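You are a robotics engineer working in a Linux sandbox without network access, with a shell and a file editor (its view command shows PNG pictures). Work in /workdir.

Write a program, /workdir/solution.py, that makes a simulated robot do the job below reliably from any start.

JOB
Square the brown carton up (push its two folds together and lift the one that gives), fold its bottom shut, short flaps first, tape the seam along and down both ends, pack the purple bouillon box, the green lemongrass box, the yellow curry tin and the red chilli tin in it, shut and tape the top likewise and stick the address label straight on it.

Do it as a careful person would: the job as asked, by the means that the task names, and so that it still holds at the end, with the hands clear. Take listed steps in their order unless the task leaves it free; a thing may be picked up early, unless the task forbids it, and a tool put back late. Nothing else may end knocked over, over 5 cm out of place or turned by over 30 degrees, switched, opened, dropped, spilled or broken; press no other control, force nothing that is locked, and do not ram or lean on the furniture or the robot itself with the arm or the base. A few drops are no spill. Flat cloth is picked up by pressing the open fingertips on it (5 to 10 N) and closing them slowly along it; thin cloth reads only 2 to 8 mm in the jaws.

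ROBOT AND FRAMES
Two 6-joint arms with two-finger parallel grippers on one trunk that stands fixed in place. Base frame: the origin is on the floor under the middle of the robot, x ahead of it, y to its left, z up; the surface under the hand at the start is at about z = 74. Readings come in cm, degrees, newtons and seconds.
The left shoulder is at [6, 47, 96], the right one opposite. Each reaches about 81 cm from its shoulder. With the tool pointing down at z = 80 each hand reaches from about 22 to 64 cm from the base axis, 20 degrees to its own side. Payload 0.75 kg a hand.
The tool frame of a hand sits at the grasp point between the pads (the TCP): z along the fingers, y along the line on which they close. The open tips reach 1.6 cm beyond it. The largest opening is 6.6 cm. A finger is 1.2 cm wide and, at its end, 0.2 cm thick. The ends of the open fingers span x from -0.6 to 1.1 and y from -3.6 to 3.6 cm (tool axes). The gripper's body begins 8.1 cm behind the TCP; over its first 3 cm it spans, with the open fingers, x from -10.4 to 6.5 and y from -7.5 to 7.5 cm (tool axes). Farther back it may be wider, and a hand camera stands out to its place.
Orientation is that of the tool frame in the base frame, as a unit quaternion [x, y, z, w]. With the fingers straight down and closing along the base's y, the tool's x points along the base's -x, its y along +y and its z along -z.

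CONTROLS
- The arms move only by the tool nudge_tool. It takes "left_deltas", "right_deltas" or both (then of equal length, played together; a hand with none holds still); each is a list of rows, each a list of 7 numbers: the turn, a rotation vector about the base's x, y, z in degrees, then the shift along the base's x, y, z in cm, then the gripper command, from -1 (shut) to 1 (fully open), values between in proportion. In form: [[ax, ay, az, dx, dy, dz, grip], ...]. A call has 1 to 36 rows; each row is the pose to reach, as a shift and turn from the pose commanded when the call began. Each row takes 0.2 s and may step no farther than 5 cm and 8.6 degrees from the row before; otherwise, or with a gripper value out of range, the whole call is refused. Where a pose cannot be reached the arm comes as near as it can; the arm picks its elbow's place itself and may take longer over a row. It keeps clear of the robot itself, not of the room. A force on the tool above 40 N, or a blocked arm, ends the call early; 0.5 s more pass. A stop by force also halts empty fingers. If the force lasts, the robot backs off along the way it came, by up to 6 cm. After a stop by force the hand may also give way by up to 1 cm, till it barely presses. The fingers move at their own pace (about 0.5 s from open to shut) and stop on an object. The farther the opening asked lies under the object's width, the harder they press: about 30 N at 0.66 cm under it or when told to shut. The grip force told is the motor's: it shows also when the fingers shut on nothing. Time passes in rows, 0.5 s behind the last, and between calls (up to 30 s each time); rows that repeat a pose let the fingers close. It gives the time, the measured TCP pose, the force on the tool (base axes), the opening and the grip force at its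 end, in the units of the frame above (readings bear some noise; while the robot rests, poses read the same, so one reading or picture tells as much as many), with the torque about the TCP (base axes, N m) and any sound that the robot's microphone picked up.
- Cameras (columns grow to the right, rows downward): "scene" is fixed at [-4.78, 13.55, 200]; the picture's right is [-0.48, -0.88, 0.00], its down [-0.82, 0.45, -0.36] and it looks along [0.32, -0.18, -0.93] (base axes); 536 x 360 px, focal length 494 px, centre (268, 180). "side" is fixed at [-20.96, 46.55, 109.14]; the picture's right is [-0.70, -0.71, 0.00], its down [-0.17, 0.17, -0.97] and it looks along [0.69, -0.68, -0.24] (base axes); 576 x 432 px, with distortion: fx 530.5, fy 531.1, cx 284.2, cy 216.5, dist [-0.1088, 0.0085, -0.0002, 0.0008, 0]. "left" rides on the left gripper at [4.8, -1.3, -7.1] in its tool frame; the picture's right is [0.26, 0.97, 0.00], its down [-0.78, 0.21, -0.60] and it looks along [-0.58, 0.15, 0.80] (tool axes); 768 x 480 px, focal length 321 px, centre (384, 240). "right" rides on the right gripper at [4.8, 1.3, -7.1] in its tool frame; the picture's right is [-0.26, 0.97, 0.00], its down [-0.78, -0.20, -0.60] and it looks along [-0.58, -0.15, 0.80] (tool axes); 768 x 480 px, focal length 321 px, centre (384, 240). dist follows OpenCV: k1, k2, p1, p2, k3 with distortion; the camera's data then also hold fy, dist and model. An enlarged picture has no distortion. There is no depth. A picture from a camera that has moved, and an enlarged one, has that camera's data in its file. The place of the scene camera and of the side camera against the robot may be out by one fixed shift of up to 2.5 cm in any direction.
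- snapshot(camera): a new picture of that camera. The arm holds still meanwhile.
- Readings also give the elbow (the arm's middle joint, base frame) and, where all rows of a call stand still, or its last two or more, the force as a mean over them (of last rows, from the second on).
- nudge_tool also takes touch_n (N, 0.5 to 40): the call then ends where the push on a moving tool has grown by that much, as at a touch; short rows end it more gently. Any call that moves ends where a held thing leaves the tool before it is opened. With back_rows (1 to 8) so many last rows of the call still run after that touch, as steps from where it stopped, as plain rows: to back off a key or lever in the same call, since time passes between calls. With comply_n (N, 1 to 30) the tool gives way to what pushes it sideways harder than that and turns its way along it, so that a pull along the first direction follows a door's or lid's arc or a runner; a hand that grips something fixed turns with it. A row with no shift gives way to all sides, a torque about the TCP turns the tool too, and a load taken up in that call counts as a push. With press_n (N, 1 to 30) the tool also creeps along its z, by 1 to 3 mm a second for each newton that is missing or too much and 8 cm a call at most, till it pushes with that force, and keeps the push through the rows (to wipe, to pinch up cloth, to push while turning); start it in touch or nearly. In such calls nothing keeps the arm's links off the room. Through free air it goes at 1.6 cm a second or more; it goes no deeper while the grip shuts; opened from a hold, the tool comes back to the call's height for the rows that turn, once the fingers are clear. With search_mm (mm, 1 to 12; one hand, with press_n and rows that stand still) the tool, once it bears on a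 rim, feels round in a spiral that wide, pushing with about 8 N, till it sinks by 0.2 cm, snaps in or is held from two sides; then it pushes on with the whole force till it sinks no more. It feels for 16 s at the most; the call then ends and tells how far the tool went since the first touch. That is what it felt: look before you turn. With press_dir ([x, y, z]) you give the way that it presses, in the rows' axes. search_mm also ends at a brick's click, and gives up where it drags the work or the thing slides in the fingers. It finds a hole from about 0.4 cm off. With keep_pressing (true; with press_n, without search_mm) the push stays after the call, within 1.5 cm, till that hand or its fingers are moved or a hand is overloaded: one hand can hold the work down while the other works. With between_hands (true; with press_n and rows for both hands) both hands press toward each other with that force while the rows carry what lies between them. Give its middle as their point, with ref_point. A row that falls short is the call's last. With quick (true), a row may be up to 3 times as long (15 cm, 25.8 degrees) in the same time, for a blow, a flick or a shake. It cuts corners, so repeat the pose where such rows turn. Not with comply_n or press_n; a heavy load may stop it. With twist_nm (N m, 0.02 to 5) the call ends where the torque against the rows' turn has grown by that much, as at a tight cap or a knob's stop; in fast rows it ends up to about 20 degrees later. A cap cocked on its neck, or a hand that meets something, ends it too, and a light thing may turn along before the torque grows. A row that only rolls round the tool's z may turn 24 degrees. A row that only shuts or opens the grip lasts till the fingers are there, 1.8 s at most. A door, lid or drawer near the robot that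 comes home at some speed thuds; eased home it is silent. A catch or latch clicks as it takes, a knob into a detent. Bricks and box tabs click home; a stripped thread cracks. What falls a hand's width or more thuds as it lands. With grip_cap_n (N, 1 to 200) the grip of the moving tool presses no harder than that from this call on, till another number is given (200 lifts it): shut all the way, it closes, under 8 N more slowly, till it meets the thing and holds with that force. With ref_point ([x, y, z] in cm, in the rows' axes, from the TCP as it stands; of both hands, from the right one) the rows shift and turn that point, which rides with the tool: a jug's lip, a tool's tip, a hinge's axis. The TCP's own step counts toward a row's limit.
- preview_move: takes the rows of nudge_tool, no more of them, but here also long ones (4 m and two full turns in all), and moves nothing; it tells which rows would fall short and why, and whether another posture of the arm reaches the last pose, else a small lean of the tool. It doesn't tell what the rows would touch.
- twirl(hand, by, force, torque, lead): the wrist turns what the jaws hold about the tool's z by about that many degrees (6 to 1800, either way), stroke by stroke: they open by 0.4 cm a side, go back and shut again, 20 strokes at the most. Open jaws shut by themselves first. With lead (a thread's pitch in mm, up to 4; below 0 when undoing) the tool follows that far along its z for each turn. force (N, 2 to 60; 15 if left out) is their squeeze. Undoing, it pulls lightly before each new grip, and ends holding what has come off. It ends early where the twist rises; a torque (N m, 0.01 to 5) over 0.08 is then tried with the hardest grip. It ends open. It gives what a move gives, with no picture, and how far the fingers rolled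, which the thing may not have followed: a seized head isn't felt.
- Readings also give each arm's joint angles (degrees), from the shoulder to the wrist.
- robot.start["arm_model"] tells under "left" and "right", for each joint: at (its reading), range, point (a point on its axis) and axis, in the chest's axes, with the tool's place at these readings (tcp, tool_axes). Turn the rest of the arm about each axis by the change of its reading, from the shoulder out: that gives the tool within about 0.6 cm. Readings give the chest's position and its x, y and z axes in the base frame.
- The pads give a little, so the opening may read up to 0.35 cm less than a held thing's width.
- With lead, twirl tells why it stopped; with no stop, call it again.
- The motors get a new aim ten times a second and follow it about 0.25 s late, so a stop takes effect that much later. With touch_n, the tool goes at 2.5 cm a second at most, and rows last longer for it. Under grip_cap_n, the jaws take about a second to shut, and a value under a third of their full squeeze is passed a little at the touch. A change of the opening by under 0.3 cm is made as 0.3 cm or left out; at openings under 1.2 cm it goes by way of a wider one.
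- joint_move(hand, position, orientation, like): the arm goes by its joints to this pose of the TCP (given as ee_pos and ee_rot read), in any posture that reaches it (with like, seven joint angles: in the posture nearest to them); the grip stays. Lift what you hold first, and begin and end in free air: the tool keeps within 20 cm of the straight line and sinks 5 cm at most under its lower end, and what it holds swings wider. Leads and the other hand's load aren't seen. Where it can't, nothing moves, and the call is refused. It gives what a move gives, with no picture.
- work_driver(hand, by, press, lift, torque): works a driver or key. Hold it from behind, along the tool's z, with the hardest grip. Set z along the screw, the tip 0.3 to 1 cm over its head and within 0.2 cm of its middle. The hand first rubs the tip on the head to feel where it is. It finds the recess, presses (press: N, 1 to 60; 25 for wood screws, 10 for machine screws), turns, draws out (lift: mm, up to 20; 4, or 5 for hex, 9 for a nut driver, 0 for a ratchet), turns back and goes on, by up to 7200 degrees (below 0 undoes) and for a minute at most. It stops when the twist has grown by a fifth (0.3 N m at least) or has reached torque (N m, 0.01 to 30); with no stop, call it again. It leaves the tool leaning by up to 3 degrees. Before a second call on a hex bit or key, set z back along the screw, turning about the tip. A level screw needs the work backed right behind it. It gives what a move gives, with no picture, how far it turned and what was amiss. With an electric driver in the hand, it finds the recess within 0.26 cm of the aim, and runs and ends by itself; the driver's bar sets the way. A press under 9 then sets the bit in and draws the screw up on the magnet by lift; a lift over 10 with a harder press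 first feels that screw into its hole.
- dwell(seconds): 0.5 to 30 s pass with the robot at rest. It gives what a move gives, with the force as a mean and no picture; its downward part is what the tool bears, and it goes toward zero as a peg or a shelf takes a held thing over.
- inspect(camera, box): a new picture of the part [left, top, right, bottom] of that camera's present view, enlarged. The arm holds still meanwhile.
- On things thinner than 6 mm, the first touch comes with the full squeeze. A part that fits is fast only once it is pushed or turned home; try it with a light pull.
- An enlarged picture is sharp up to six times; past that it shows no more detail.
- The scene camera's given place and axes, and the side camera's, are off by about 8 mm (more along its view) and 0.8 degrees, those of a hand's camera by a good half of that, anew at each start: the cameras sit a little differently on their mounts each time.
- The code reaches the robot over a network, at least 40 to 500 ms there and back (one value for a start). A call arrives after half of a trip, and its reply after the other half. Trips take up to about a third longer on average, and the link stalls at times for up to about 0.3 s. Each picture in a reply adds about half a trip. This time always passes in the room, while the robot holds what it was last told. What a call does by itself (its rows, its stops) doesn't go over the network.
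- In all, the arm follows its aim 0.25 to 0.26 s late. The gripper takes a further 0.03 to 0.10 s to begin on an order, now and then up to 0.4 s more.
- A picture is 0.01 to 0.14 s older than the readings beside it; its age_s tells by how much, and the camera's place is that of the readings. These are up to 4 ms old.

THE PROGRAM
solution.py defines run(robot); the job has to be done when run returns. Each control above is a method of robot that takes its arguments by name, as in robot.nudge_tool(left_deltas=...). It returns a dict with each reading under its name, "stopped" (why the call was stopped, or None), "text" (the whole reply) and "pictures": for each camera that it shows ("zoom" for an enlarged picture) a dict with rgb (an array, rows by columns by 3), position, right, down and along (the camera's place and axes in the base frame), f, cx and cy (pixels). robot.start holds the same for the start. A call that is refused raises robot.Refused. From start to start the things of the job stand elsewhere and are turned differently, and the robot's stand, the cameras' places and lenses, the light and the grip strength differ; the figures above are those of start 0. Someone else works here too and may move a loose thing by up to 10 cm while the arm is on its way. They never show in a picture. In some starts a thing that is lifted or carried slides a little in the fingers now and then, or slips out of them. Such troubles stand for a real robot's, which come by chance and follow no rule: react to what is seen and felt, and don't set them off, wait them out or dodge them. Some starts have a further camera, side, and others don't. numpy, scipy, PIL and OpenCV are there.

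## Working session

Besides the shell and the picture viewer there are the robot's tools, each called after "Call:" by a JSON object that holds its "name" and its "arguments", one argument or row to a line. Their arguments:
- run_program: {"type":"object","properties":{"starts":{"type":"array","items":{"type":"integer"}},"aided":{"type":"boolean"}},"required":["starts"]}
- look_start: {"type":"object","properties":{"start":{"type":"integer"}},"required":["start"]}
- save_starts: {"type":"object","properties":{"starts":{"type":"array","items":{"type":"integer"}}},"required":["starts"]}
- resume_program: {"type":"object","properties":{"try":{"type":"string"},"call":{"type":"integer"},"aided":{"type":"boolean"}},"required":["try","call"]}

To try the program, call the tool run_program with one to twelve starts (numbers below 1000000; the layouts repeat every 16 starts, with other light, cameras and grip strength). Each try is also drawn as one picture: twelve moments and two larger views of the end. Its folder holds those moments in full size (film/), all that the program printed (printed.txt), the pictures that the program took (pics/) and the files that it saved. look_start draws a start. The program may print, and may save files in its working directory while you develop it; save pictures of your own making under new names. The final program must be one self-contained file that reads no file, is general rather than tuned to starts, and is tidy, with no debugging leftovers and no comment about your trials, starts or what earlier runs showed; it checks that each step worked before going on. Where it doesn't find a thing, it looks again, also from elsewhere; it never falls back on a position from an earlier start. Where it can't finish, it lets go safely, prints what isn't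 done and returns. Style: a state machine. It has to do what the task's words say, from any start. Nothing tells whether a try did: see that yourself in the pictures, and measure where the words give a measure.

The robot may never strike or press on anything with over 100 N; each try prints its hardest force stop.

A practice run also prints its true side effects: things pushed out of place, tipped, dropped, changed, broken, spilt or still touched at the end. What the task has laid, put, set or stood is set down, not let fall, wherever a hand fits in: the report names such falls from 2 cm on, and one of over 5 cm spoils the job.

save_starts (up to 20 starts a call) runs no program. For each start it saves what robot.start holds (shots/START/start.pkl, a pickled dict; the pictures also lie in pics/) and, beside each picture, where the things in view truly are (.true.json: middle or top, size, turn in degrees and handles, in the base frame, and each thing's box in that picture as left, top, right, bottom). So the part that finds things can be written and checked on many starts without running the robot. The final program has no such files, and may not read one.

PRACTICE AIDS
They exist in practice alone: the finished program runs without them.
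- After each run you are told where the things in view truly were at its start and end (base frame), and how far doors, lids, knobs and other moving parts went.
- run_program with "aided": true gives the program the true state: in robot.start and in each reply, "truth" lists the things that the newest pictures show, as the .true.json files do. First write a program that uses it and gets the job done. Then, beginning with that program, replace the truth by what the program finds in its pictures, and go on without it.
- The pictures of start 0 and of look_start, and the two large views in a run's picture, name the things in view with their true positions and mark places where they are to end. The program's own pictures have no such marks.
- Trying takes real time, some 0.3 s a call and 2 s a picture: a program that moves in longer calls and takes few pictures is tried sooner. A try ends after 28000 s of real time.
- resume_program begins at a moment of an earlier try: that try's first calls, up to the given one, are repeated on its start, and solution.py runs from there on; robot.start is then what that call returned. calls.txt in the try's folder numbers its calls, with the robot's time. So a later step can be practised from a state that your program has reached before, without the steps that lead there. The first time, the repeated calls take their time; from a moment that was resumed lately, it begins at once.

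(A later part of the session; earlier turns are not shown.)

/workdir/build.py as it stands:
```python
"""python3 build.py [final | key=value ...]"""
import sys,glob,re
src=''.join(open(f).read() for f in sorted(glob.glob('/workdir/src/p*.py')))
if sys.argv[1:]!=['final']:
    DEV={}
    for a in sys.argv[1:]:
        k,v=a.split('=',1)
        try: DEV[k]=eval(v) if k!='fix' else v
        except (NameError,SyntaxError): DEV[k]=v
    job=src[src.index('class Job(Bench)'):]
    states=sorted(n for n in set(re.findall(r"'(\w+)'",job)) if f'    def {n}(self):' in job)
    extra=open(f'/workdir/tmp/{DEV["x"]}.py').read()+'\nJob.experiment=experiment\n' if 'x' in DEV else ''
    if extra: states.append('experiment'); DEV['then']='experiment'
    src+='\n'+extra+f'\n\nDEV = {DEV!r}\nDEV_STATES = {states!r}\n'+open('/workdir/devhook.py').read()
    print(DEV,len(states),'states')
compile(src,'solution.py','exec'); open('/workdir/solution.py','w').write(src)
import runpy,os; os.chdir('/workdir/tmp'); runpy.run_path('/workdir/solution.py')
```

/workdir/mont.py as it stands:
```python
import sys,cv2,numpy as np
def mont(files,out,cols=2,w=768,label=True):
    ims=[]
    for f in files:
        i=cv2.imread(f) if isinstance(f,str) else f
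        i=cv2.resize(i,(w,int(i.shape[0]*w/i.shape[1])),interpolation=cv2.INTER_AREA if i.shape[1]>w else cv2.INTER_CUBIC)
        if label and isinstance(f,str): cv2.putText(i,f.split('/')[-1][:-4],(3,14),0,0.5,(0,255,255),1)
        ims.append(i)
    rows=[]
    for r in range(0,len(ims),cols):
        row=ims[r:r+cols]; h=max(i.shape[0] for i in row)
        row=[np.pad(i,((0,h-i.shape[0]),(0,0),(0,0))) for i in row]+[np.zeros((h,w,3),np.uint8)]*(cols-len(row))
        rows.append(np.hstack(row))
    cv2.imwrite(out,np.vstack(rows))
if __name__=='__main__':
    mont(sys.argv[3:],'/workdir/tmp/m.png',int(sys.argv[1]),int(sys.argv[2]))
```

```bash
cd /workdir && grep -v "inspe\|snaps\|joint\|truth front" runs/168_start183/log.txt | sed -n '10,22p;$p' | sed 's/| tin[^|]*//' | cut -c1-190; grep -i cover runs/168_start183/log.txt | cut -c1-200; ls runs/168_start183/pics | grep png | tail -9 | tr '\n' ' '; python3 mont.py 3 520 $(ls runs/168_start183/pics/*zoom.png | tail -1) $(ls runs/168_start183/pics/*left.png | tail -1) $(ls runs/168_start183/pics/*right.png | tail -1)
```

```text
326 434s roll:1912<tape:1969 nudge R11 tip[50.4 -19.8 113.5] lag[-0 -0.2 1.1] a2 F[10 6 1] w2.18 M[-13 22 3]
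    fit 328_001 card share 0.73 n 256 x[40.8 -14.7 -42.1 88.3 90. 90. 90. 90. -0.5 1.6 1.7 0.4] sd 0.06
    fit 330_002 tape share 0.55 n 99 x[0.3 0.3 -0.1 0.1 -0.8 2.4] sd 0.20 roll [51.6 -24. 105. ] roller [47.5 -20.3 94.3] | gun [50.6, -23.0, 108.9] -53.0 t88
331 436s roll:1912<tape:1972 nudge R3 tip[51 -20.3 113.3] lag[-0.1 -0.1 0.9] a2 F[-6 -3 -9] w2.18 M[17 15 -5]
332 438s roll:1912<tape:1972 nudge R7 tip[51.2 -21 109.9] lag[-0.6 0.7 1.2] a2 F[12 4 -0] w2.18 M[-17 -39 5] | heard: rip
333 440s roll:1912<tape:1972 nudge R7 tip[51.3 -20.6 113.6] lag[-0.1 -0.2 0.9] a1 F[-8 -4 -8] w2.18 M[22 12 -2]
334 441s roll:1912<tape:1972 nudge R4 tip[50.2 -19.6 112.7] lag[-0.2 -0.1 1.2] a2 F[10 6 1] w2.16 M[-12 23 2]
335 443s roll:1912<tape:1972 nudge R7 tip[50 -19.6 112.4] lag[0 0.1 -0.9] a1 F[5 2 9] w2.16 M[-32 22 2]
336 447s roll:1912<tape:1974 nudge R14 tip[44.6 -14.6 112.3] lag[-0.3 0.3 -0.9] a1 F[6 2 8] w2.16 M[1 -1 -2] | heard: rip, rip
337 450s tape:1981 nudge L13 tip[38.4 -3.5 100 ] lag[-0.1 -0.3 -0.3] a0 F[5 -11 1] w6.55
339 455s tape:1984 nudge L13 tip[41.7 -6.3 89.3] lag[0.1 0.9 -3.3] a4 F[-1 3 20] w6.59
    fit 341_003 card share 0.74 n 226 x[40.9 -14.6 -42.1 87.7 90. 90. 90. 90. -0.5 1.6 -0.4 -1.2] sd 0.04
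342 462s roll:1912<tape:1986 nudge R27 tip[35 -5.8 113.4] lag[0.1 -0.2 0.9] a1 F[-2 -4 -6] w2.16 M[-14 4 -10] | heard: rip, rip, rip
end t 530 cpu 3
    coverage 1.0
    coverage 1.0
    coverage 1.0
    coverage 1.0
    coverage 0.0
384_zoom.png 385_left.png 416_scene.png 417_zoom.png 418_zoom.png 419_zoom.png 420_zoom.png 424_left.png 428_right.png 
```

View /workdir/tmp/m.png

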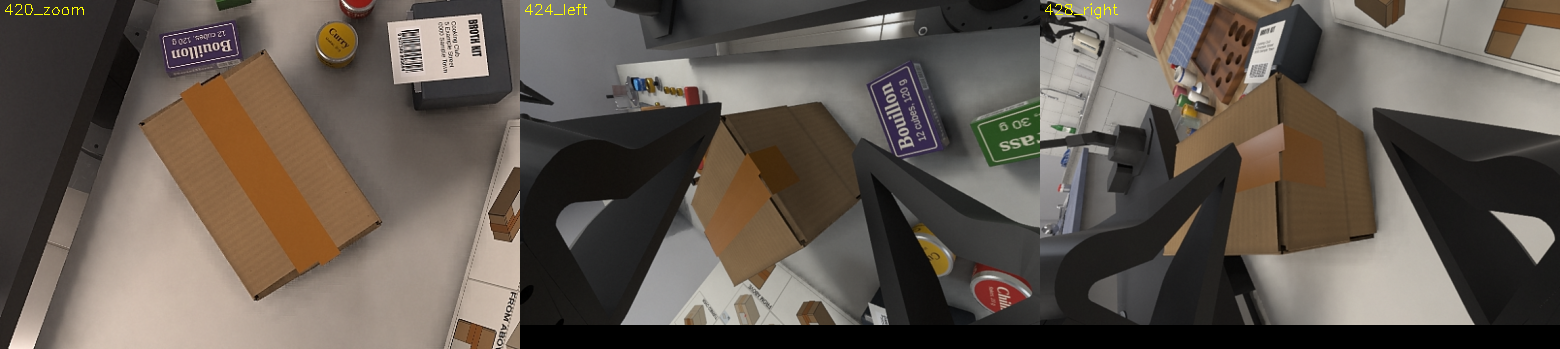

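```bash
cd /workdir && python3 build.py final && cp solution.py tmp/solution_169.py && rm -rf tmp/src_169 && cp -r src tmp/src_169 && wc -l solution.py && (python3 -m pyflakes solution.py || true) && grep -n "open(\|imwrite\|pickle\|truth\|DEV\|LOG" solution.py; sed -n 1,30p solution.py
```

```text
2370 solution.py
"""Erects a carton, tapes its bottom, packs it, tapes its top and labels it.

Lengths are in cm and angles in degrees; a pose is a 4 x 4 matrix in the base frame.
The job is a state machine (class Job). It first calibrates both arms and the scene
camera against the flat carton and then works from models fitted to the pictures.
"""
from itertools import combinations, product

import cv2
import numpy as np
from scipy.spatial.transform import Rotation

X, Y, Z = np.eye(3)
TABLE = 74.0
TIP = 1.6
OPEN = 6.6


class Trouble(Exception):
    """A step did not work."""


# ------------------------------------------------------------------ geometry

def V(*values):
    return np.array(values, float)


def norm(v):
    return float(np.linalg.norm(v))
python3.13: No module named pyflakes
```

Call:
{"name": "run_program", "arguments": {
  "starts": [193,194,195,196,197,198,199,200,201,202,203,204]
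}}

```text
start 193: the program ran to its end; ended at 1283 s after 747 calls; force stops 0; side effects: none; picture: runs/169_start193/film.png
truly, at the start (base frame, cm): brown carton middle [32.5, -17.5, 74.2], turned -98.0 degrees; purple bouillon box middle [30.4, 2.6, 75.6], turned 13.0 degrees; brown carton inside top [28.1, -16.9, 81.8], turned -98.0 degrees; green lemongrass box middle [33.7, 12.2, 75.7], turned -3.0 degrees; yellow curry tin middle [43.0, 2.7, 75.9], turned -91.0 degrees; red chilli tin middle [45.0, 14.2, 75.8], turned 139.0 degrees; address label middle [57.8, 9.5, 81.5], turned -85.0 degrees; brown carton left wall middle [33.0, -14.0, 74.8], turned to 2.0 degrees (shut 90.0, open 0.0); brown carton back wall middle [30.5, -32.3, 75.1], turned to 178.0 degrees (shut 90.0, open 0.0); brown carton front top flap middle [41.3, -18.7, 74.2], turned to 0.0 degrees (shut 90.0, open 0.0); brown carton left top flap middle [41.4, -15.1, 74.8], turned to 0.0 degrees (shut 90.0, open 0.0); brown carton back top flap middle [39.3, -33.5, 75.1], turned to 0.0 degrees (shut 90.0, open 0.0); brown carton left bottom flap middle [24.6, -12.8, 74.8], turned to 0.0 degrees (shut 90.0, open 0.0); brown carton front bottom flap middle [23.7, -16.2, 74.2], turned to 0.0 degrees (shut 90.0, open 0.0); brown carton back bottom flap middle [21.7, -31.1, 75.1], turned to 0.0 degrees (shut 90.0, open 0.0); blue toothpick holder middle [26.2, 28.5, 76.9], turned -90.0 degrees
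truly, at the end (base frame, cm): brown carton middle [47.2, -7.6, 79.2], turned -45.0 degrees; purple bouillon box middle [44.4, -10.8, 76.3], turned 137.0 degrees; brown carton inside top [41.8, -13.0, 74.8], turned -45.0 degrees; green lemongrass box middle [39.2, -15.7, 76.4], turned 137.0 degrees; yellow curry tin middle [45.3, -9.7, 79.8], turned 77.0 degrees; red chilli tin middle [39.5, -16.0, 79.9], turned -143.0 degrees; address label middle [44.3, -11.2, 84.5], turned -135.0 degrees; wooden leg middle [36.1, -68.2, 78.0], turned -90.0 degrees; wooden leg middle [36.1, -73.8, 78.0], turned -90.0 degrees; wooden leg middle [36.1, -79.4, 78.0], turned -90.0 degrees; thumb nut middle [29.1, -66.3, 74.6], turned -90.0 degrees; thumb nut middle [29.1, -71.9, 74.6], turned -90.0 degrees; wooden leg middle [36.1, -85.0, 78.0], turned -90.0 degrees; thumb nut middle [29.1, -77.5, 74.6], turned -90.0 degrees; green dip pot middle [26.2, 52.2, 75.8], turned -90.0 degrees; steel drip dish middle [49.6, -68.5, 75.0], turned -90.0 degrees
truly, parts that move: brown carton left wall turns from 90 (shut) to 0 (open) degrees: 2 at the start, 2 to 135 on the way, 87.5 at the end; brown carton back wall turns from 90 (shut) to 0 (open) degrees: 178 at the start, 45 to 178 on the way, 92.5 at the end; brown carton front top flap turns from 90 (shut) to 0 (open) degrees: 0 at the start, -52.8 to 90.4 on the way, 90.4 at the end; brown carton left top flap turns from 90 (shut) to 0 (open) degrees: 0 at the start, 0 to 151.2 on the way, 91.4 at the end; brown carton back top flap turns from 90 (shut) to 0 (open) degrees: 0 at the start, -53.9 to 90.5 on the way, 90.4 at the end; brown carton left bottom flap turns from 90 (shut) to 0 (open) degrees: 0 at the start, 0 to 150.3 on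 the way, 89.7 at the end; brown carton front bottom flap turns from 90 (shut) to 0 (open) degrees: 0 at the start, -0.1 to 90.4 on the way, 90 at the end; brown carton back bottom flap turns from 90 (shut) to 0 (open) degrees: 0 at the start, -28.2 to 90.4 on the way, 90 at the end
The carton is packed, taped and labelled.

start 194: the program ran to its end; ended at 759 s after 493 calls; force stops 0; side effects: none; picture: runs/169_start194/film.png
truly, at the start (base frame, cm): brown carton middle [41.9, -12.9, 74.2], turned -96.0 degrees; purple bouillon box middle [27.1, 11.5, 75.6], turned -2.0 degrees; brown carton inside top [37.4, -12.4, 81.8], turned -96.0 degrees; green lemongrass box middle [29.8, 23.0, 75.7], turned 155.0 degrees; yellow curry tin middle [44.5, 10.6, 75.9], turned -79.0 degrees; red chilli tin middle [46.4, 19.6, 75.8], turned -160.0 degrees; address label middle [55.1, 8.5, 81.5], turned -84.0 degrees; brown carton left bottom flap middle [33.8, -8.4, 74.8], turned to 0.0 degrees (shut 90.0, open 0.0); brown carton front bottom flap middle [33.0, -11.9, 74.2], turned to 0.0 degrees (shut 90.0, open 0.0); brown carton left wall middle [42.3, -9.4, 74.8], turned to 2.0 degrees (shut 90.0, open 0.0); brown carton back bottom flap middle [31.4, -26.8, 75.1], turned to 0.0 degrees (shut 90.0, open 0.0); brown carton right bottom flap middle [31.4, -30.3, 74.4], turned to -0.0 degrees (shut 90.0, open 0.0); brown carton back wall middle [40.2, -27.8, 75.1], turned to 178.0 degrees (shut 90.0, open 0.0); brown carton left top flap middle [50.7, -10.3, 74.8], turned to 0.0 degrees (shut 90.0, open 0.0); brown carton front top flap middle [50.7, -13.8, 74.2], turned to 0.0 degrees (shut 90.0, open 0.0); blue toothpick holder middle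 [26.2, 33.5, 76.9], turned -90.0 degrees
truly, at the end (base frame, cm): brown carton middle [45.9, -8.6, 79.2], turned -46.0 degrees; purple bouillon box middle [43.4, -11.4, 76.3], turned 137.0 degrees; brown carton inside top [40.4, -13.8, 74.8], turned -46.0 degrees; green lemongrass box middle [38.1, -16.2, 76.4], turned -46.0 degrees; yellow curry tin middle [48.3, 6.1, 75.9], turned -80.0 degrees; red chilli tin middle [46.4, 19.6, 75.8], turned -160.0 degrees; address label middle [55.1, 8.5, 81.5], turned -84.0 degrees; wooden leg middle [36.1, -80.0, 78.0], turned -90.0 degrees; green dip pot middle [26.2, 57.2, 75.8], turned -90.0 degrees; broth cup lid middle [33.4, 53.0, 75.4], turned -90.0 degrees; thumb nut middle [35.6, -85.7, 74.6], turned -90.0 degrees; steel drip dish middle [49.6, -63.5, 75.0], turned -90.0 degrees; yellow dip pot middle [26.2, 48.5, 75.8], turned -90.0 degrees; brass flame cover middle [28.1, -88.8, 74.9], turned -90.0 degrees; black support ring middle [50.1, -79.5, 74.5], turned -90.0 degrees; red tape gun middle [46.3, -49.3, 76.9], turned -12.0 degrees
truly, parts that move: brown carton left bottom flap turns from 90 (shut) to 0 (open) degrees: 0 at the start, 0 to 153.7 on the way, 90 at the end; brown carton front bottom flap turns from 90 (shut) to 0 (open) degrees: 0 at the start, 0 to 90.4 on the way, 90.2 at the end; brown carton left wall turns from 90 (shut) to 0 (open) degrees: 2 at the start, 2 to 135 on the way, 87.4 at the end; brown carton back bottom flap turns from 90 (shut) to 0 (open) degrees: 0 at the start, -28.4 to 90.5 on the way, 90.3 at the end; brown carton right bottom flap turns from 90 (shut) to 0 (open) degrees: -0 at the start, -0.3 to 159.9 on the way, 90 at the end; brown carton back wall turns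 from 90 (shut) to 0 (open) degrees: 178 at the start, 45 to 178 on the way, 92.6 at the end; brown carton left top flap turns from 90 (shut) to 0 (open) degrees: 0 at the start, 0 to 0 on the way, 0 at the end; brown carton front top flap turns from 90 (shut) to 0 (open) degrees: 0 at the start, -52.8 to 9.2 on the way, -24.7 at the end
pack: the yellow curry tin is not where it was
pack: no way to get at the yellow curry tin
pack: no way to get at the yellow curry tin
pack: no way to get at the yellow curry tin
pack: no way to get at the yellow curry tin
pack: no way to get at the yellow curry tin
Not done: pack the goods, fold its top, tape its top, stick the label on.

start 195: the program ran to its end; ended at 1183 s after 797 calls; force stops 0; side effects: none; picture: runs/169_start195/film.png
truly, at the start (base frame, cm): brown carton middle [37.2, -6.6, 74.2], turned -88.0 degrees; purple bouillon box middle [46.4, 21.8, 75.6], turned 165.0 degrees; brown carton inside top [32.7, -6.7, 81.8], turned -88.0 degrees; green lemongrass box middle [31.7, 21.8, 75.7], turned -159.0 degrees; yellow curry tin middle [35.4, 10.9, 75.9], turned 41.0 degrees; red chilli tin middle [56.0, -1.8, 75.8], turned 156.0 degrees; address label middle [58.0, 18.8, 81.5], turned -80.0 degrees; brown carton left bottom flap middle [28.6, -3.3, 74.8], turned to 0.0 degrees (shut 90.0, open 0.0); brown carton front bottom flap middle [28.3, -6.8, 74.2], turned to 0.0 degrees (shut 90.0, open 0.0); brown carton left wall middle [37.1, -3.0, 74.8], turned to 2.0 degrees (shut 90.0, open 0.0); brown carton back bottom flap middle [28.8, -21.8, 75.1], turned to 0.0 degrees (shut 90.0, open 0.0); brown carton back wall middle [37.7, -21.5, 75.1], turned to 178.0 degrees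 (shut 90.0, open 0.0); brown carton left top flap middle [45.6, -2.8, 74.8], turned to 0.0 degrees (shut 90.0, open 0.0); brown carton front top flap middle [46.1, -6.3, 74.2], turned to 0.0 degrees (shut 90.0, open 0.0); brown carton back top flap middle [46.6, -21.2, 75.1], turned to 0.0 degrees (shut 90.0, open 0.0); blue toothpick holder middle [26.2, 38.5, 76.9], turned -90.0 degrees
truly, at the end (base frame, cm): brown carton middle [48.2, -8.3, 79.2], turned -47.0 degrees; purple bouillon box middle [46.0, -11.2, 76.3], turned -53.0 degrees; brown carton inside top [42.6, -13.5, 74.8], turned -47.0 degrees; green lemongrass box middle [40.5, -16.1, 76.4], turned 132.0 degrees; yellow curry tin middle [46.6, -11.0, 79.8], turned 116.0 degrees; red chilli tin middle [40.4, -16.8, 79.9], turned 92.0 degrees; address label middle [45.4, -11.9, 84.5], turned -139.0 degrees; wooden leg middle [36.1, -58.2, 78.0], turned -90.0 degrees; green dip pot middle [26.2, 62.2, 75.8], turned -90.0 degrees; thumb nut middle [29.1, -67.5, 74.6], turned -90.0 degrees; thumb nut middle [29.1, -61.9, 74.6], turned -90.0 degrees; snuffer lid middle [27.1, -75.4, 75.1], turned -90.0 degrees; broth cup lid middle [33.4, 58.0, 75.4], turned -90.0 degrees; thumb nut middle [29.1, -56.3, 74.6], turned -90.0 degrees; yellow dip pot middle [26.2, 53.5, 75.8], turned -90.0 degrees; brass flame cover middle [28.1, -83.8, 74.9], turned -90.0 degrees
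truly, parts that move: brown carton left bottom flap turns from 90 (shut) to 0 (open) degrees: 0 at the start, 0 to 154.6 on the way, 89.7 at the end; brown carton front bottom flap turns from 90 (shut) to 0 (open) degrees: 0 at the start, -1.5 to 90.4 on the way, 90 at the end; brown carton left wall turns from 90 (shut) to 0 (open) degrees: 2 at the start, 2 to 135 on the way, 87.5 at the end; brown carton back bottom flap turns from 90 (shut) to 0 (open) degrees: 0 at the start, -27.5 to 90.4 on the way, 90 at the end; brown carton back wall turns from 90 (shut) to 0 (open) degrees: 178 at the start, 45 to 178 on the way, 92.5 at the end; brown carton left top flap turns from 90 (shut) to 0 (open) degrees: 0 at the start, 0 to 151.7 on the way, 91.3 at the end; brown carton front top flap turns from 90 (shut) to 0 (open) degrees: 0 at the start, -54 to 90.4 on the way, 90.4 at the end; brown carton back top flap turns from 90 (shut) to 0 (open) degrees: 0 at the start, -53.3 to 90.4 on the way, 90.3 at the end
pack: stopped in row 4 (right hand): the held thing left the tool; the commanded pose is now the measured one
pack: the yellow curry tin is not where it was
The carton is packed, taped and labelled.

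start 196: the program ran to its end; ended at 1189 s after 766 calls; force stops 0; side effects: none; picture: runs/169_start196/film.png
truly, at the start (base frame, cm): brown carton middle [38.2, -7.2, 74.2], turned -80.0 degrees; purple bouillon box middle [37.1, 15.9, 75.6], turned -93.0 degrees; brown carton inside top [33.8, -8.0, 81.8], turned -80.0 degrees; green lemongrass box middle [35.2, 26.6, 75.7], turned -9.0 degrees; yellow curry tin middle [47.3, 11.6, 75.9], turned 154.0 degrees; red chilli tin middle [47.1, 21.9, 75.8], turned 43.0 degrees; address label middle [57.5, 16.6, 81.5], turned -80.0 degrees; brown carton left bottom flap middle [29.2, -5.3, 74.8], turned to 0.0 degrees (shut 90.0, open 0.0); brown carton front bottom flap middle [29.4, -8.8, 74.2], turned to 0.0 degrees (shut 90.0, open 0.0); blue toothpick holder middle [31.2, 38.5, 76.9], turned -90.0 degrees; brown carton left wall middle [37.5, -3.8, 74.8], turned to 2.0 degrees (shut 90.0, open 0.0); black pepper shaker middle [38.4, 41.5, 76.8], turned -90.0 degrees; label feeder middle [60.1, 17.0, 77.7], turned -80.0 degrees; brown carton back bottom flap middle [32.1, -23.6, 75.1], turned to 0.0 degrees (shut 90.0, open 0.0); brown carton left top flap middle [45.9, -2.3, 74.8], turned to 0.0 degrees (shut 90.0, open 0.0); brown carton front top flap middle [46.9, -5.7, 74.2], turned to 0.0 degrees (shut 90.0, open 0.0)
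truly, at the end (base frame, cm): brown carton middle [47.6, -8.2, 79.2], turned -47.0 degrees; purple bouillon box middle [44.7, -10.9, 76.3], turned -42.0 degrees; brown carton inside top [42.0, -13.5, 74.8], turned -47.0 degrees; green lemongrass box middle [39.6, -16.1, 76.4], turned 135.0 degrees; yellow curry tin middle [45.2, -10.5, 79.8], turned -131.0 degrees; red chilli tin middle [40.1, -17.0, 79.9], turned -65.0 degrees; address label middle [44.6, -11.5, 84.5], turned -137.0 degrees; wooden leg middle [41.1, -69.4, 78.0], turned -90.0 degrees; wooden leg middle [41.1, -63.8, 78.0], turned -90.0 degrees; wooden leg middle [41.1, -75.0, 78.0], turned -90.0 degrees; green dip pot middle [31.2, 62.2, 75.8], turned -90.0 degrees; wooden leg middle [41.1, -58.2, 78.0], turned -90.0 degrees; thumb nut middle [34.1, -67.5, 74.6], turned -90.0 degrees; snuffer lid middle [32.1, -75.4, 75.1], turned -90.0 degrees; thumb nut middle [34.1, -61.9, 74.6], turned -90.0 degrees; broth cup lid middle [38.4, 58.0, 75.4], turned -90.0 degrees
truly, parts that move: brown carton left bottom flap turns from 90 (shut) to 0 (open) degrees: 0 at the start, 0 to 150 on the way, 89.7 at the end; brown carton front bottom flap turns from 90 (shut) to 0 (open) degrees: 0 at the start, -1.5 to 90.3 on the way, 90 at the end; brown carton left wall turns from 90 (shut) to 0 (open) degrees: 2 at the start, 2 to 135 on the way, 87.5 at the end; brown carton back bottom flap turns from 90 (shut) to 0 (open) degrees: 0 at the start, -27.5 to 90.4 on the way, 90 at the end; brown carton left top flap turns from 90 (shut) to 0 (open) degrees: 0 at the start, 0 to 151.5 on the way, 90 at the end; brown carton front top flap turns from 90 (shut) to 0 (open) degrees: 0 at the start, -53.2 to 90.4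 on the way, 90.3 at the end; brown carton back top flap turns from 90 (shut) to 0 (open) degrees: 0 at the start, -52.8 to 90.4 on the way, 90.3 at the end; brown carton back wall turns from 90 (shut) to 0 (open) degrees: 178 at the start, 45 to 178 on the way, 92.5 at the end
The carton is packed, taped and labelled.

start 197: the program ran to its end; ended at 1275 s after 732 calls; force stops 0; side effects: none; picture: runs/169_start197/film.png
truly, at the start (base frame, cm): brown carton middle [37.3, -12.5, 74.2], turned -80.0 degrees; purple bouillon box middle [39.0, 12.4, 75.6], turned 7.0 degrees; brown carton inside top [32.9, -13.3, 81.8], turned -80.0 degrees; green lemongrass box middle [26.5, 11.8, 75.7], turned 120.0 degrees; yellow curry tin middle [43.1, 4.2, 75.9], turned -90.0 degrees; red chilli tin middle [56.9, -12.1, 75.8], turned -135.0 degrees; address label middle [57.0, 12.3, 81.5], turned -114.0 degrees; brown carton left wall middle [36.7, -9.1, 74.8], turned to 2.0 degrees (shut 90.0, open 0.0); brown carton back wall middle [39.9, -27.3, 75.1], turned to 178.0 degrees (shut 90.0, open 0.0); brown carton front bottom flap middle [28.5, -14.1, 74.2], turned to 0.0 degrees (shut 90.0, open 0.0); brown carton front top flap middle [46.0, -11.0, 74.2], turned to 0.0 degrees (shut 90.0, open 0.0); brown carton left bottom flap middle [28.3, -10.5, 74.8], turned to 0.0 degrees (shut 90.0, open 0.0); brown carton left top flap middle [45.0, -7.6, 74.8], turned to 0.0 degrees (shut 90.0, open 0.0); brown carton back bottom flap middle [31.2, -28.8, 75.1], turned to 0.0 degrees (shut 90.0, open 0.0); brown carton back top flap middle [48.7, -25.7, 75.1], turned to 0.0 degrees (shut 90.0, open 0.0); blue toothpick holder middle [26.2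, 28.5, 76.9], turned -90.0 degrees
truly, at the end (base frame, cm): brown carton middle [48.2, -7.0, 79.2], turned -47.0 degrees; purple bouillon box middle [44.8, -9.9, 76.3], turned -47.0 degrees; brown carton inside top [42.6, -12.3, 74.8], turned -47.0 degrees; green lemongrass box middle [40.1, -14.5, 76.4], turned 132.0 degrees; yellow curry tin middle [46.5, -9.3, 79.8], turned -179.0 degrees; red chilli tin middle [39.8, -15.1, 79.9], turned -7.0 degrees; address label middle [45.3, -10.4, 84.5], turned -137.0 degrees; wooden leg middle [36.1, -68.2, 78.0], turned -90.0 degrees; wooden leg middle [36.1, -73.8, 78.0], turned -90.0 degrees; wooden leg middle [36.1, -79.4, 78.0], turned -90.0 degrees; thumb nut middle [29.1, -66.3, 74.6], turned -90.0 degrees; thumb nut middle [29.1, -71.9, 74.6], turned -90.0 degrees; wooden leg middle [36.1, -85.0, 78.0], turned -90.0 degrees; steel drip dish middle [49.6, -68.5, 75.0], turned -90.0 degrees; green dip pot middle [26.2, 52.2, 75.8], turned -90.0 degrees; thumb nut middle [35.6, -90.7, 74.6], turned -90.0 degrees
truly, parts that move: brown carton left wall turns from 90 (shut) to 0 (open) degrees: 2 at the start, 2 to 135 on the way, 87.5 at the end; brown carton back wall turns from 90 (shut) to 0 (open) degrees: 178 at the start, 45 to 178 on the way, 92.5 at the end; brown carton front bottom flap turns from 90 (shut) to 0 (open) degrees: 0 at the start, 0 to 90.4 on the way, 90 at the end; brown carton front top flap turns from 90 (shut) to 0 (open) degrees: 0 at the start, -50.9 to 90.5 on the way, 90.5 at the end; brown carton left bottom flap turns from 90 (shut) to 0 (open) degrees: 0 at the start, 0 to 156.1 on the way, 89.7 at the end; brown carton left top flap turns from 90 (shut) to 0 (open) degrees: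 0 at the start, 0 to 157.8 on the way, 95.3 at the end; brown carton back bottom flap turns from 90 (shut) to 0 (open) degrees: 0 at the start, -31.2 to 90.5 on the way, 90 at the end; brown carton back top flap turns from 90 (shut) to 0 (open) degrees: 0 at the start, -53.4 to 90.5 on the way, 90.3 at the end
The carton is packed, taped and labelled.

start 198: the program ran to its end; ended at 1120 s after 744 calls; force stops 0; side effects: none; picture: runs/169_start198/film.png
truly, at the start (base frame, cm): brown carton middle [37.5, -5.0, 74.2], turned -102.0 degrees; purple bouillon box middle [31.8, 18.1, 75.6], turned 37.0 degrees; brown carton inside top [33.2, -4.1, 81.8], turned -102.0 degrees; green lemongrass box middle [44.8, 26.2, 75.7], turned -152.0 degrees; yellow curry tin middle [45.3, 13.7, 75.9], turned 52.0 degrees; red chilli tin middle [55.3, 8.2, 75.8], turned 130.0 degrees; address label middle [60.6, 20.3, 81.5], turned -89.0 degrees; black pepper shaker middle [33.4, 41.5, 76.8], turned -90.0 degrees; blue toothpick holder middle [26.2, 38.5, 76.9], turned -90.0 degrees; brown carton left bottom flap middle [29.9, 0.1, 74.8], turned to 0.0 degrees (shut 90.0, open 0.0); brown carton front bottom flap middle [28.8, -3.2, 74.2], turned to 0.0 degrees (shut 90.0, open 0.0); white salt shaker middle [33.4, 49.0, 76.8], turned -90.0 degrees; small sherry glass middle [26.2, 45.5, 76.8], turned -90.0 degrees; brown carton left wall middle [38.2, -1.6, 74.8], turned to 2.0 degrees (shut 90.0, open 0.0); brown carton back bottom flap middle [25.7, -17.9, 75.1], turned to 0.0 degrees (shut 90.0, open 0.0); brown carton back wall middle [34.4, -19.7, 75.1], turned to 178.0 degrees (shut 90.0, open 0.0)
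truly, at the end (base frame, cm): brown carton middle [46.3, -8.2, 79.2], turned -46.0 degrees; purple bouillon box middle [43.9, -11.1, 76.3], turned 130.0 degrees; brown carton inside top [40.9, -13.6, 74.8], turned -46.0 degrees; green lemongrass box middle [38.8, -16.4, 76.4], turned 134.0 degrees; yellow curry tin middle [44.2, -10.4, 79.8], turned -49.0 degrees; red chilli tin middle [38.4, -15.9, 79.9], turned 64.0 degrees; address label middle [43.6, -11.6, 84.5], turned -135.0 degrees; wooden leg middle [36.1, -69.4, 78.0], turned -90.0 degrees; wooden leg middle [36.1, -63.8, 78.0], turned -90.0 degrees; wooden leg middle [36.1, -75.0, 78.0], turned -90.0 degrees; wooden leg middle [36.1, -58.2, 78.0], turned -90.0 degrees; thumb nut middle [29.1, -67.5, 74.6], turned -90.0 degrees; thumb nut middle [29.1, -61.9, 74.6], turned -90.0 degrees; snuffer lid middle [27.1, -75.4, 75.1], turned -90.0 degrees; broth cup lid middle [33.4, 58.0, 75.4], turned -90.0 degrees; thumb nut middle [29.1, -56.3, 74.6], turned -90.0 degrees
truly, parts that move: brown carton left bottom flap turns from 90 (shut) to 0 (open) degrees: 0 at the start, 0 to 154.9 on the way, 89.7 at the end; brown carton front bottom flap turns from 90 (shut) to 0 (open) degrees: 0 at the start, -0.1 to 90.4 on the way, 90 at the end; brown carton left wall turns from 90 (shut) to 0 (open) degrees: 2 at the start, 2 to 135 on the way, 87.5 at the end; brown carton back bottom flap turns from 90 (shut) to 0 (open) degrees: 0 at the start, -24.8 to 90.5 on the way, 90 at the end; brown carton back wall turns from 90 (shut) to 0 (open) degrees: 178 at the start, 45 to 178 on the way, 92.5 at the end; brown carton right bottom flap turns from 90 (shut) to 0 (open) degrees: -0 at the start, -0 to 158.5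 on the way, 89.7 at the end; brown carton left top flap turns from 90 (shut) to 0 (open) degrees: 0 at the start, 0 to 151.7 on the way, 91.3 at the end; brown carton front top flap turns from 90 (shut) to 0 (open) degrees: 0 at the start, -52.6 to 90.4 on the way, 90.4 at the end
The carton is packed, taped and labelled.

start 199: the program ran to its end; ended at 1261 s after 815 calls; force stops 0; side effects: none; picture: runs/169_start199/film.png
truly, at the start (base frame, cm): brown carton middle [49.2, -17.8, 74.2], turned -107.0 degrees; purple bouillon box middle [26.9, -7.8, 75.6], turned 107.0 degrees; brown carton inside top [45.0, -16.5, 81.8], turned -107.0 degrees; green lemongrass box middle [26.4, 12.0, 75.7], turned -57.0 degrees; yellow curry tin middle [42.3, 2.2, 75.9], turned -106.0 degrees; red chilli tin middle [44.3, 13.0, 75.8], turned 22.0 degrees; address label middle [55.7, 8.0, 81.5], turned -66.0 degrees; blue toothpick holder middle [26.2, 28.5, 76.9], turned -90.0 degrees; black pepper shaker middle [33.4, 31.5, 76.8], turned -90.0 degrees; brown carton front bottom flap middle [40.8, -15.1, 74.2], turned to 0.0 degrees (shut 90.0, open 0.0); brown carton left bottom flap middle [42.2, -11.9, 74.8], turned to 0.0 degrees (shut 90.0, open 0.0); brown carton back bottom flap middle [36.3, -29.5, 75.1], turned to 0.0 degrees (shut 90.0, open 0.0); label feeder middle [58.1, 9.0, 77.7], turned -66.0 degrees; small sherry glass middle [26.2, 35.5, 76.8], turned -90.0 degrees; brown carton right bottom flap middle [35.6, -32.9, 74.4], turned to -0.0 degrees (shut 90.0, open 0.0); white salt shaker middle [33.4, 39.0, 76.8], turned -90.0 degrees
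truly, at the end (base frame, cm): brown carton middle [49.7, -10.9, 79.2], turned -48.0 degrees; purple bouillon box middle [47.5, -13.7, 76.3], turned 131.0 degrees; brown carton inside top [43.9, -16.0, 74.8], turned -48.0 degrees; green lemongrass box middle [41.2, -17.9, 76.4], turned 132.0 degrees; yellow curry tin middle [47.5, -12.7, 79.8], turned -68.0 degrees; red chilli tin middle [41.4, -18.3, 79.9], turned 98.0 degrees; address label middle [46.1, -14.7, 84.5], turned -139.0 degrees; wooden leg middle [36.1, -68.2, 78.0], turned -90.0 degrees; wooden leg middle [36.1, -73.8, 78.0], turned -90.0 degrees; wooden leg middle [36.1, -79.4, 78.0], turned -90.0 degrees; thumb nut middle [29.1, -71.9, 74.6], turned -90.0 degrees; thumb nut middle [29.1, -66.3, 74.6], turned -90.0 degrees; wooden leg middle [36.1, -85.0, 78.0], turned -90.0 degrees; thumb nut middle [29.1, -77.5, 74.6], turned -90.0 degrees; green dip pot middle [26.2, 52.2, 75.8], turned -90.0 degrees; snuffer lid middle [27.1, -85.4, 75.1], turned -90.0 degrees
truly, parts that move: brown carton front bottom flap turns from 90 (shut) to 0 (open) degrees: 0 at the start, -1.2 to 90.4 on the way, 90 at the end; brown carton left bottom flap turns from 90 (shut) to 0 (open) degrees: 0 at the start, 0 to 153.4 on the way, 89.7 at the end; brown carton back bottom flap turns from 90 (shut) to 0 (open) degrees: 0 at the start, -26.4 to 90.5 on the way, 90 at the end; brown carton right bottom flap turns from 90 (shut) to 0 (open) degrees: -0 at the start, -0.1 to 157.5 on the way, 89.7 at the end; brown carton left wall turns from 90 (shut) to 0 (open) degrees: 2 at the start, 2 to 135 on the way, 87.5 at the end; brown carton back wall turns from 90 (shut) to 0 (open) degrees: 178 at the start, 45 to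 178 on the way, 92.5 at the end; brown carton right wall turns from 90 (shut) to 0 (open) degrees: 2 at the start, 2 to 89.2 on the way, 87.5 at the end; brown carton left top flap turns from 90 (shut) to 0 (open) degrees: 0 at the start, -0.1 to 139.1 on the way, 90 at the end
The carton is packed, taped and labelled.

start 200: the program ran to its end; ended at 1252 s after 711 calls; force stops 0; side effects: none; picture: runs/169_start200/film.png
truly, at the start (base frame, cm): brown carton middle [43.1, -2.4, 74.2], turned -76.0 degrees; purple bouillon box middle [36.5, 14.4, 75.6], turned 177.0 degrees; brown carton inside top [38.8, -3.4, 81.8], turned -76.0 degrees; green lemongrass box middle [39.8, 23.9, 75.7], turned 159.0 degrees; yellow curry tin middle [52.4, 16.5, 75.9], turned -108.0 degrees; red chilli tin middle [52.5, 27.2, 75.8], turned 156.0 degrees; address label middle [62.8, 21.6, 81.5], turned -105.0 degrees; brown carton front bottom flap middle [34.5, -4.5, 74.2], turned to 0.0 degrees (shut 90.0, open 0.0); brown carton back bottom flap middle [38.0, -19.0, 75.1], turned to 0.0 degrees (shut 90.0, open 0.0); brown carton left bottom flap middle [34.1, -1.0, 74.8], turned to 0.0 degrees (shut 90.0, open 0.0); brown carton back wall middle [46.6, -17.0, 75.1], turned to 178.0 degrees (shut 90.0, open 0.0); brown carton left wall middle [42.3, 1.0, 74.8], turned to 2.0 degrees (shut 90.0, open 0.0); brown carton front top flap middle [51.8, -0.3, 74.2], turned to 0.0 degrees (shut 90.0, open 0.0); brown carton left top flap middle [50.6, 3.0, 74.8], turned to 0.0 degrees (shut 90.0, open 0.0); brown carton back top flap middle [55.3, -14.9, 75.1], turned to 0.0 degrees (shut 90.0, open 0.0); blue toothpick holder middle [36.2, 43.5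, 76.9], turned -90.0 degrees
truly, at the end (base frame, cm): brown carton middle [46.4, -7.9, 79.2], turned -47.0 degrees; purple bouillon box middle [43.5, -10.2, 76.3], turned 140.0 degrees; brown carton inside top [40.8, -13.2, 74.8], turned -47.0 degrees; green lemongrass box middle [38.1, -15.8, 76.4], turned 135.0 degrees; yellow curry tin middle [44.1, -10.5, 79.8], turned 146.0 degrees; red chilli tin middle [38.4, -15.9, 79.9], turned 45.0 degrees; address label middle [43.5, -11.5, 84.5], turned -136.0 degrees; green dip pot middle [36.2, 67.2, 75.8], turned -90.0 degrees; wooden leg middle [46.1, -70.0, 78.0], turned -90.0 degrees; wooden leg middle [46.1, -64.4, 78.0], turned -90.0 degrees; snuffer lid middle [37.1, -70.4, 75.1], turned -90.0 degrees; yellow dip pot middle [36.2, 58.5, 75.8], turned -90.0 degrees; thumb nut middle [39.1, -62.5, 74.6], turned -90.0 degrees; brass flame cover middle [38.1, -78.8, 74.9], turned -90.0 degrees; wooden leg middle [46.1, -58.8, 78.0], turned -90.0 degrees; broth cup lid middle [43.4, 63.0, 75.4], turned -90.0 degrees
truly, parts that move: brown carton front bottom flap turns from 90 (shut) to 0 (open) degrees: 0 at the start, -0.9 to 90.4 on the way, 90 at the end; brown carton back bottom flap turns from 90 (shut) to 0 (open) degrees: 0 at the start, -27.7 to 90.5 on the way, 90 at the end; brown carton left bottom flap turns from 90 (shut) to 0 (open) degrees: 0 at the start, 0 to 154.9 on the way, 89.7 at the end; brown carton back wall turns from 90 (shut) to 0 (open) degrees: 178 at the start, 45 to 178 on the way, 92.5 at the end; brown carton left wall turns from 90 (shut) to 0 (open) degrees: 2 at the start, 2 to 135 on the way, 87.5 at the end; brown carton front top flap turns from 90 (shut) to 0 (open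) degrees: 0 at the start, -53.6 to 90.5 on the way, 90.5 at the end; brown carton left top flap turns from 90 (shut) to 0 (open) degrees: 0 at the start, 0 to 157.9 on the way, 95.5 at the end; brown carton back top flap turns from 90 (shut) to 0 (open) degrees: 0 at the start, -54 to 90.5 on the way, 90.3 at the end
The carton is packed, taped and labelled.

start 201: the program ran to its end; ended at 1069 s after 795 calls; force stops 0; side effects: none; picture: runs/169_start201/film.png
truly, at the start (base frame, cm): brown carton middle [48.3, -12.5, 74.2], turned -102.0 degrees; purple bouillon box middle [27.0, -9.3, 75.6], turned -124.0 degrees; brown carton inside top [43.9, -11.6, 81.8], turned -102.0 degrees; green lemongrass box middle [29.4, 8.9, 75.7], turned 153.0 degrees; yellow curry tin middle [44.8, 7.2, 75.9], turned -115.0 degrees; red chilli tin middle [36.9, 17.5, 75.8], turned 82.0 degrees; address label middle [56.7, 9.0, 81.5], turned -103.0 degrees; blue toothpick holder middle [26.2, 28.5, 76.9], turned -90.0 degrees; black pepper shaker middle [33.4, 31.5, 76.8], turned -90.0 degrees; brown carton front bottom flap middle [39.6, -10.6, 74.2], turned to 0.0 degrees (shut 90.0, open 0.0); brown carton left bottom flap middle [40.7, -7.3, 74.8], turned to 0.0 degrees (shut 90.0, open 0.0); brown carton back bottom flap middle [36.5, -25.3, 75.1], turned to 0.0 degrees (shut 90.0, open 0.0); brown carton right bottom flap middle [36.1, -28.8, 74.4], turned to -0.0 degrees (shut 90.0, open 0.0); brown carton left wall middle [49.0, -9.1, 74.8], turned to 2.0 degrees (shut 90.0, open 0.0); brown carton back wall middle [45.2, -27.2, 75.1], turned to 178.0 degrees (shut 90.0, open 0.0); small sherry glass middle [26.2, 35.5, 76.8], turned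 -90.0 degrees
truly, at the end (base frame, cm): brown carton middle [47.3, -8.2, 79.2], turned -44.0 degrees; purple bouillon box middle [44.7, -11.6, 76.3], turned -44.0 degrees; brown carton inside top [42.0, -13.8, 74.8], turned -44.0 degrees; green lemongrass box middle [39.8, -16.8, 76.4], turned 137.0 degrees; yellow curry tin middle [45.1, -10.9, 79.8], turned -33.0 degrees; red chilli tin middle [39.9, -16.7, 79.9], turned 163.0 degrees; address label middle [44.7, -12.4, 84.5], turned -134.0 degrees; wooden leg middle [36.1, -68.2, 78.0], turned -90.0 degrees; wooden leg middle [36.1, -73.8, 78.0], turned -90.0 degrees; wooden leg middle [36.1, -79.4, 78.0], turned -90.0 degrees; thumb nut middle [29.1, -66.3, 74.6], turned -90.0 degrees; thumb nut middle [29.1, -71.9, 74.6], turned -90.0 degrees; wooden leg middle [36.1, -85.0, 78.0], turned -90.0 degrees; thumb nut middle [29.1, -77.5, 74.6], turned -90.0 degrees; green dip pot middle [26.2, 52.2, 75.8], turned -90.0 degrees; snuffer lid middle [27.1, -85.4, 75.1], turned -90.0 degrees
truly, parts that move: brown carton front bottom flap turns from 90 (shut) to 0 (open) degrees: 0 at the start, -1.5 to 90.4 on the way, 90 at the end; brown carton left bottom flap turns from 90 (shut) to 0 (open) degrees: 0 at the start, 0 to 152.3 on the way, 89.7 at the end; brown carton back bottom flap turns from 90 (shut) to 0 (open) degrees: 0 at the start, -28.1 to 90.4 on the way, 90 at the end; brown carton right bottom flap turns from 90 (shut) to 0 (open) degrees: -0 at the start, -0.4 to 157.9 on the way, 89.7 at the end; brown carton left wall turns from 90 (shut) to 0 (open) degrees: 2 at the start, 2 to 135 on the way, 87.5 at the end; brown carton back wall turns from 90 (shut) to 0 (open) degrees: 178 at the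 start, 45 to 178 on the way, 92.5 at the end; brown carton left top flap turns from 90 (shut) to 0 (open) degrees: 0 at the start, 0 to 155.8 on the way, 93.7 at the end; brown carton front top flap turns from 90 (shut) to 0 (open) degrees: 0 at the start, -52.7 to 90.4 on the way, 90.4 at the end
pack: stopped in row 4 (left hand): the held thing left the tool; the commanded pose is now the measured one
The carton is packed, taped and labelled.

start 202: the program ran to its end; ended at 1301 s after 782 calls; force stops 0; side effects: none; picture: runs/169_start202/film.png
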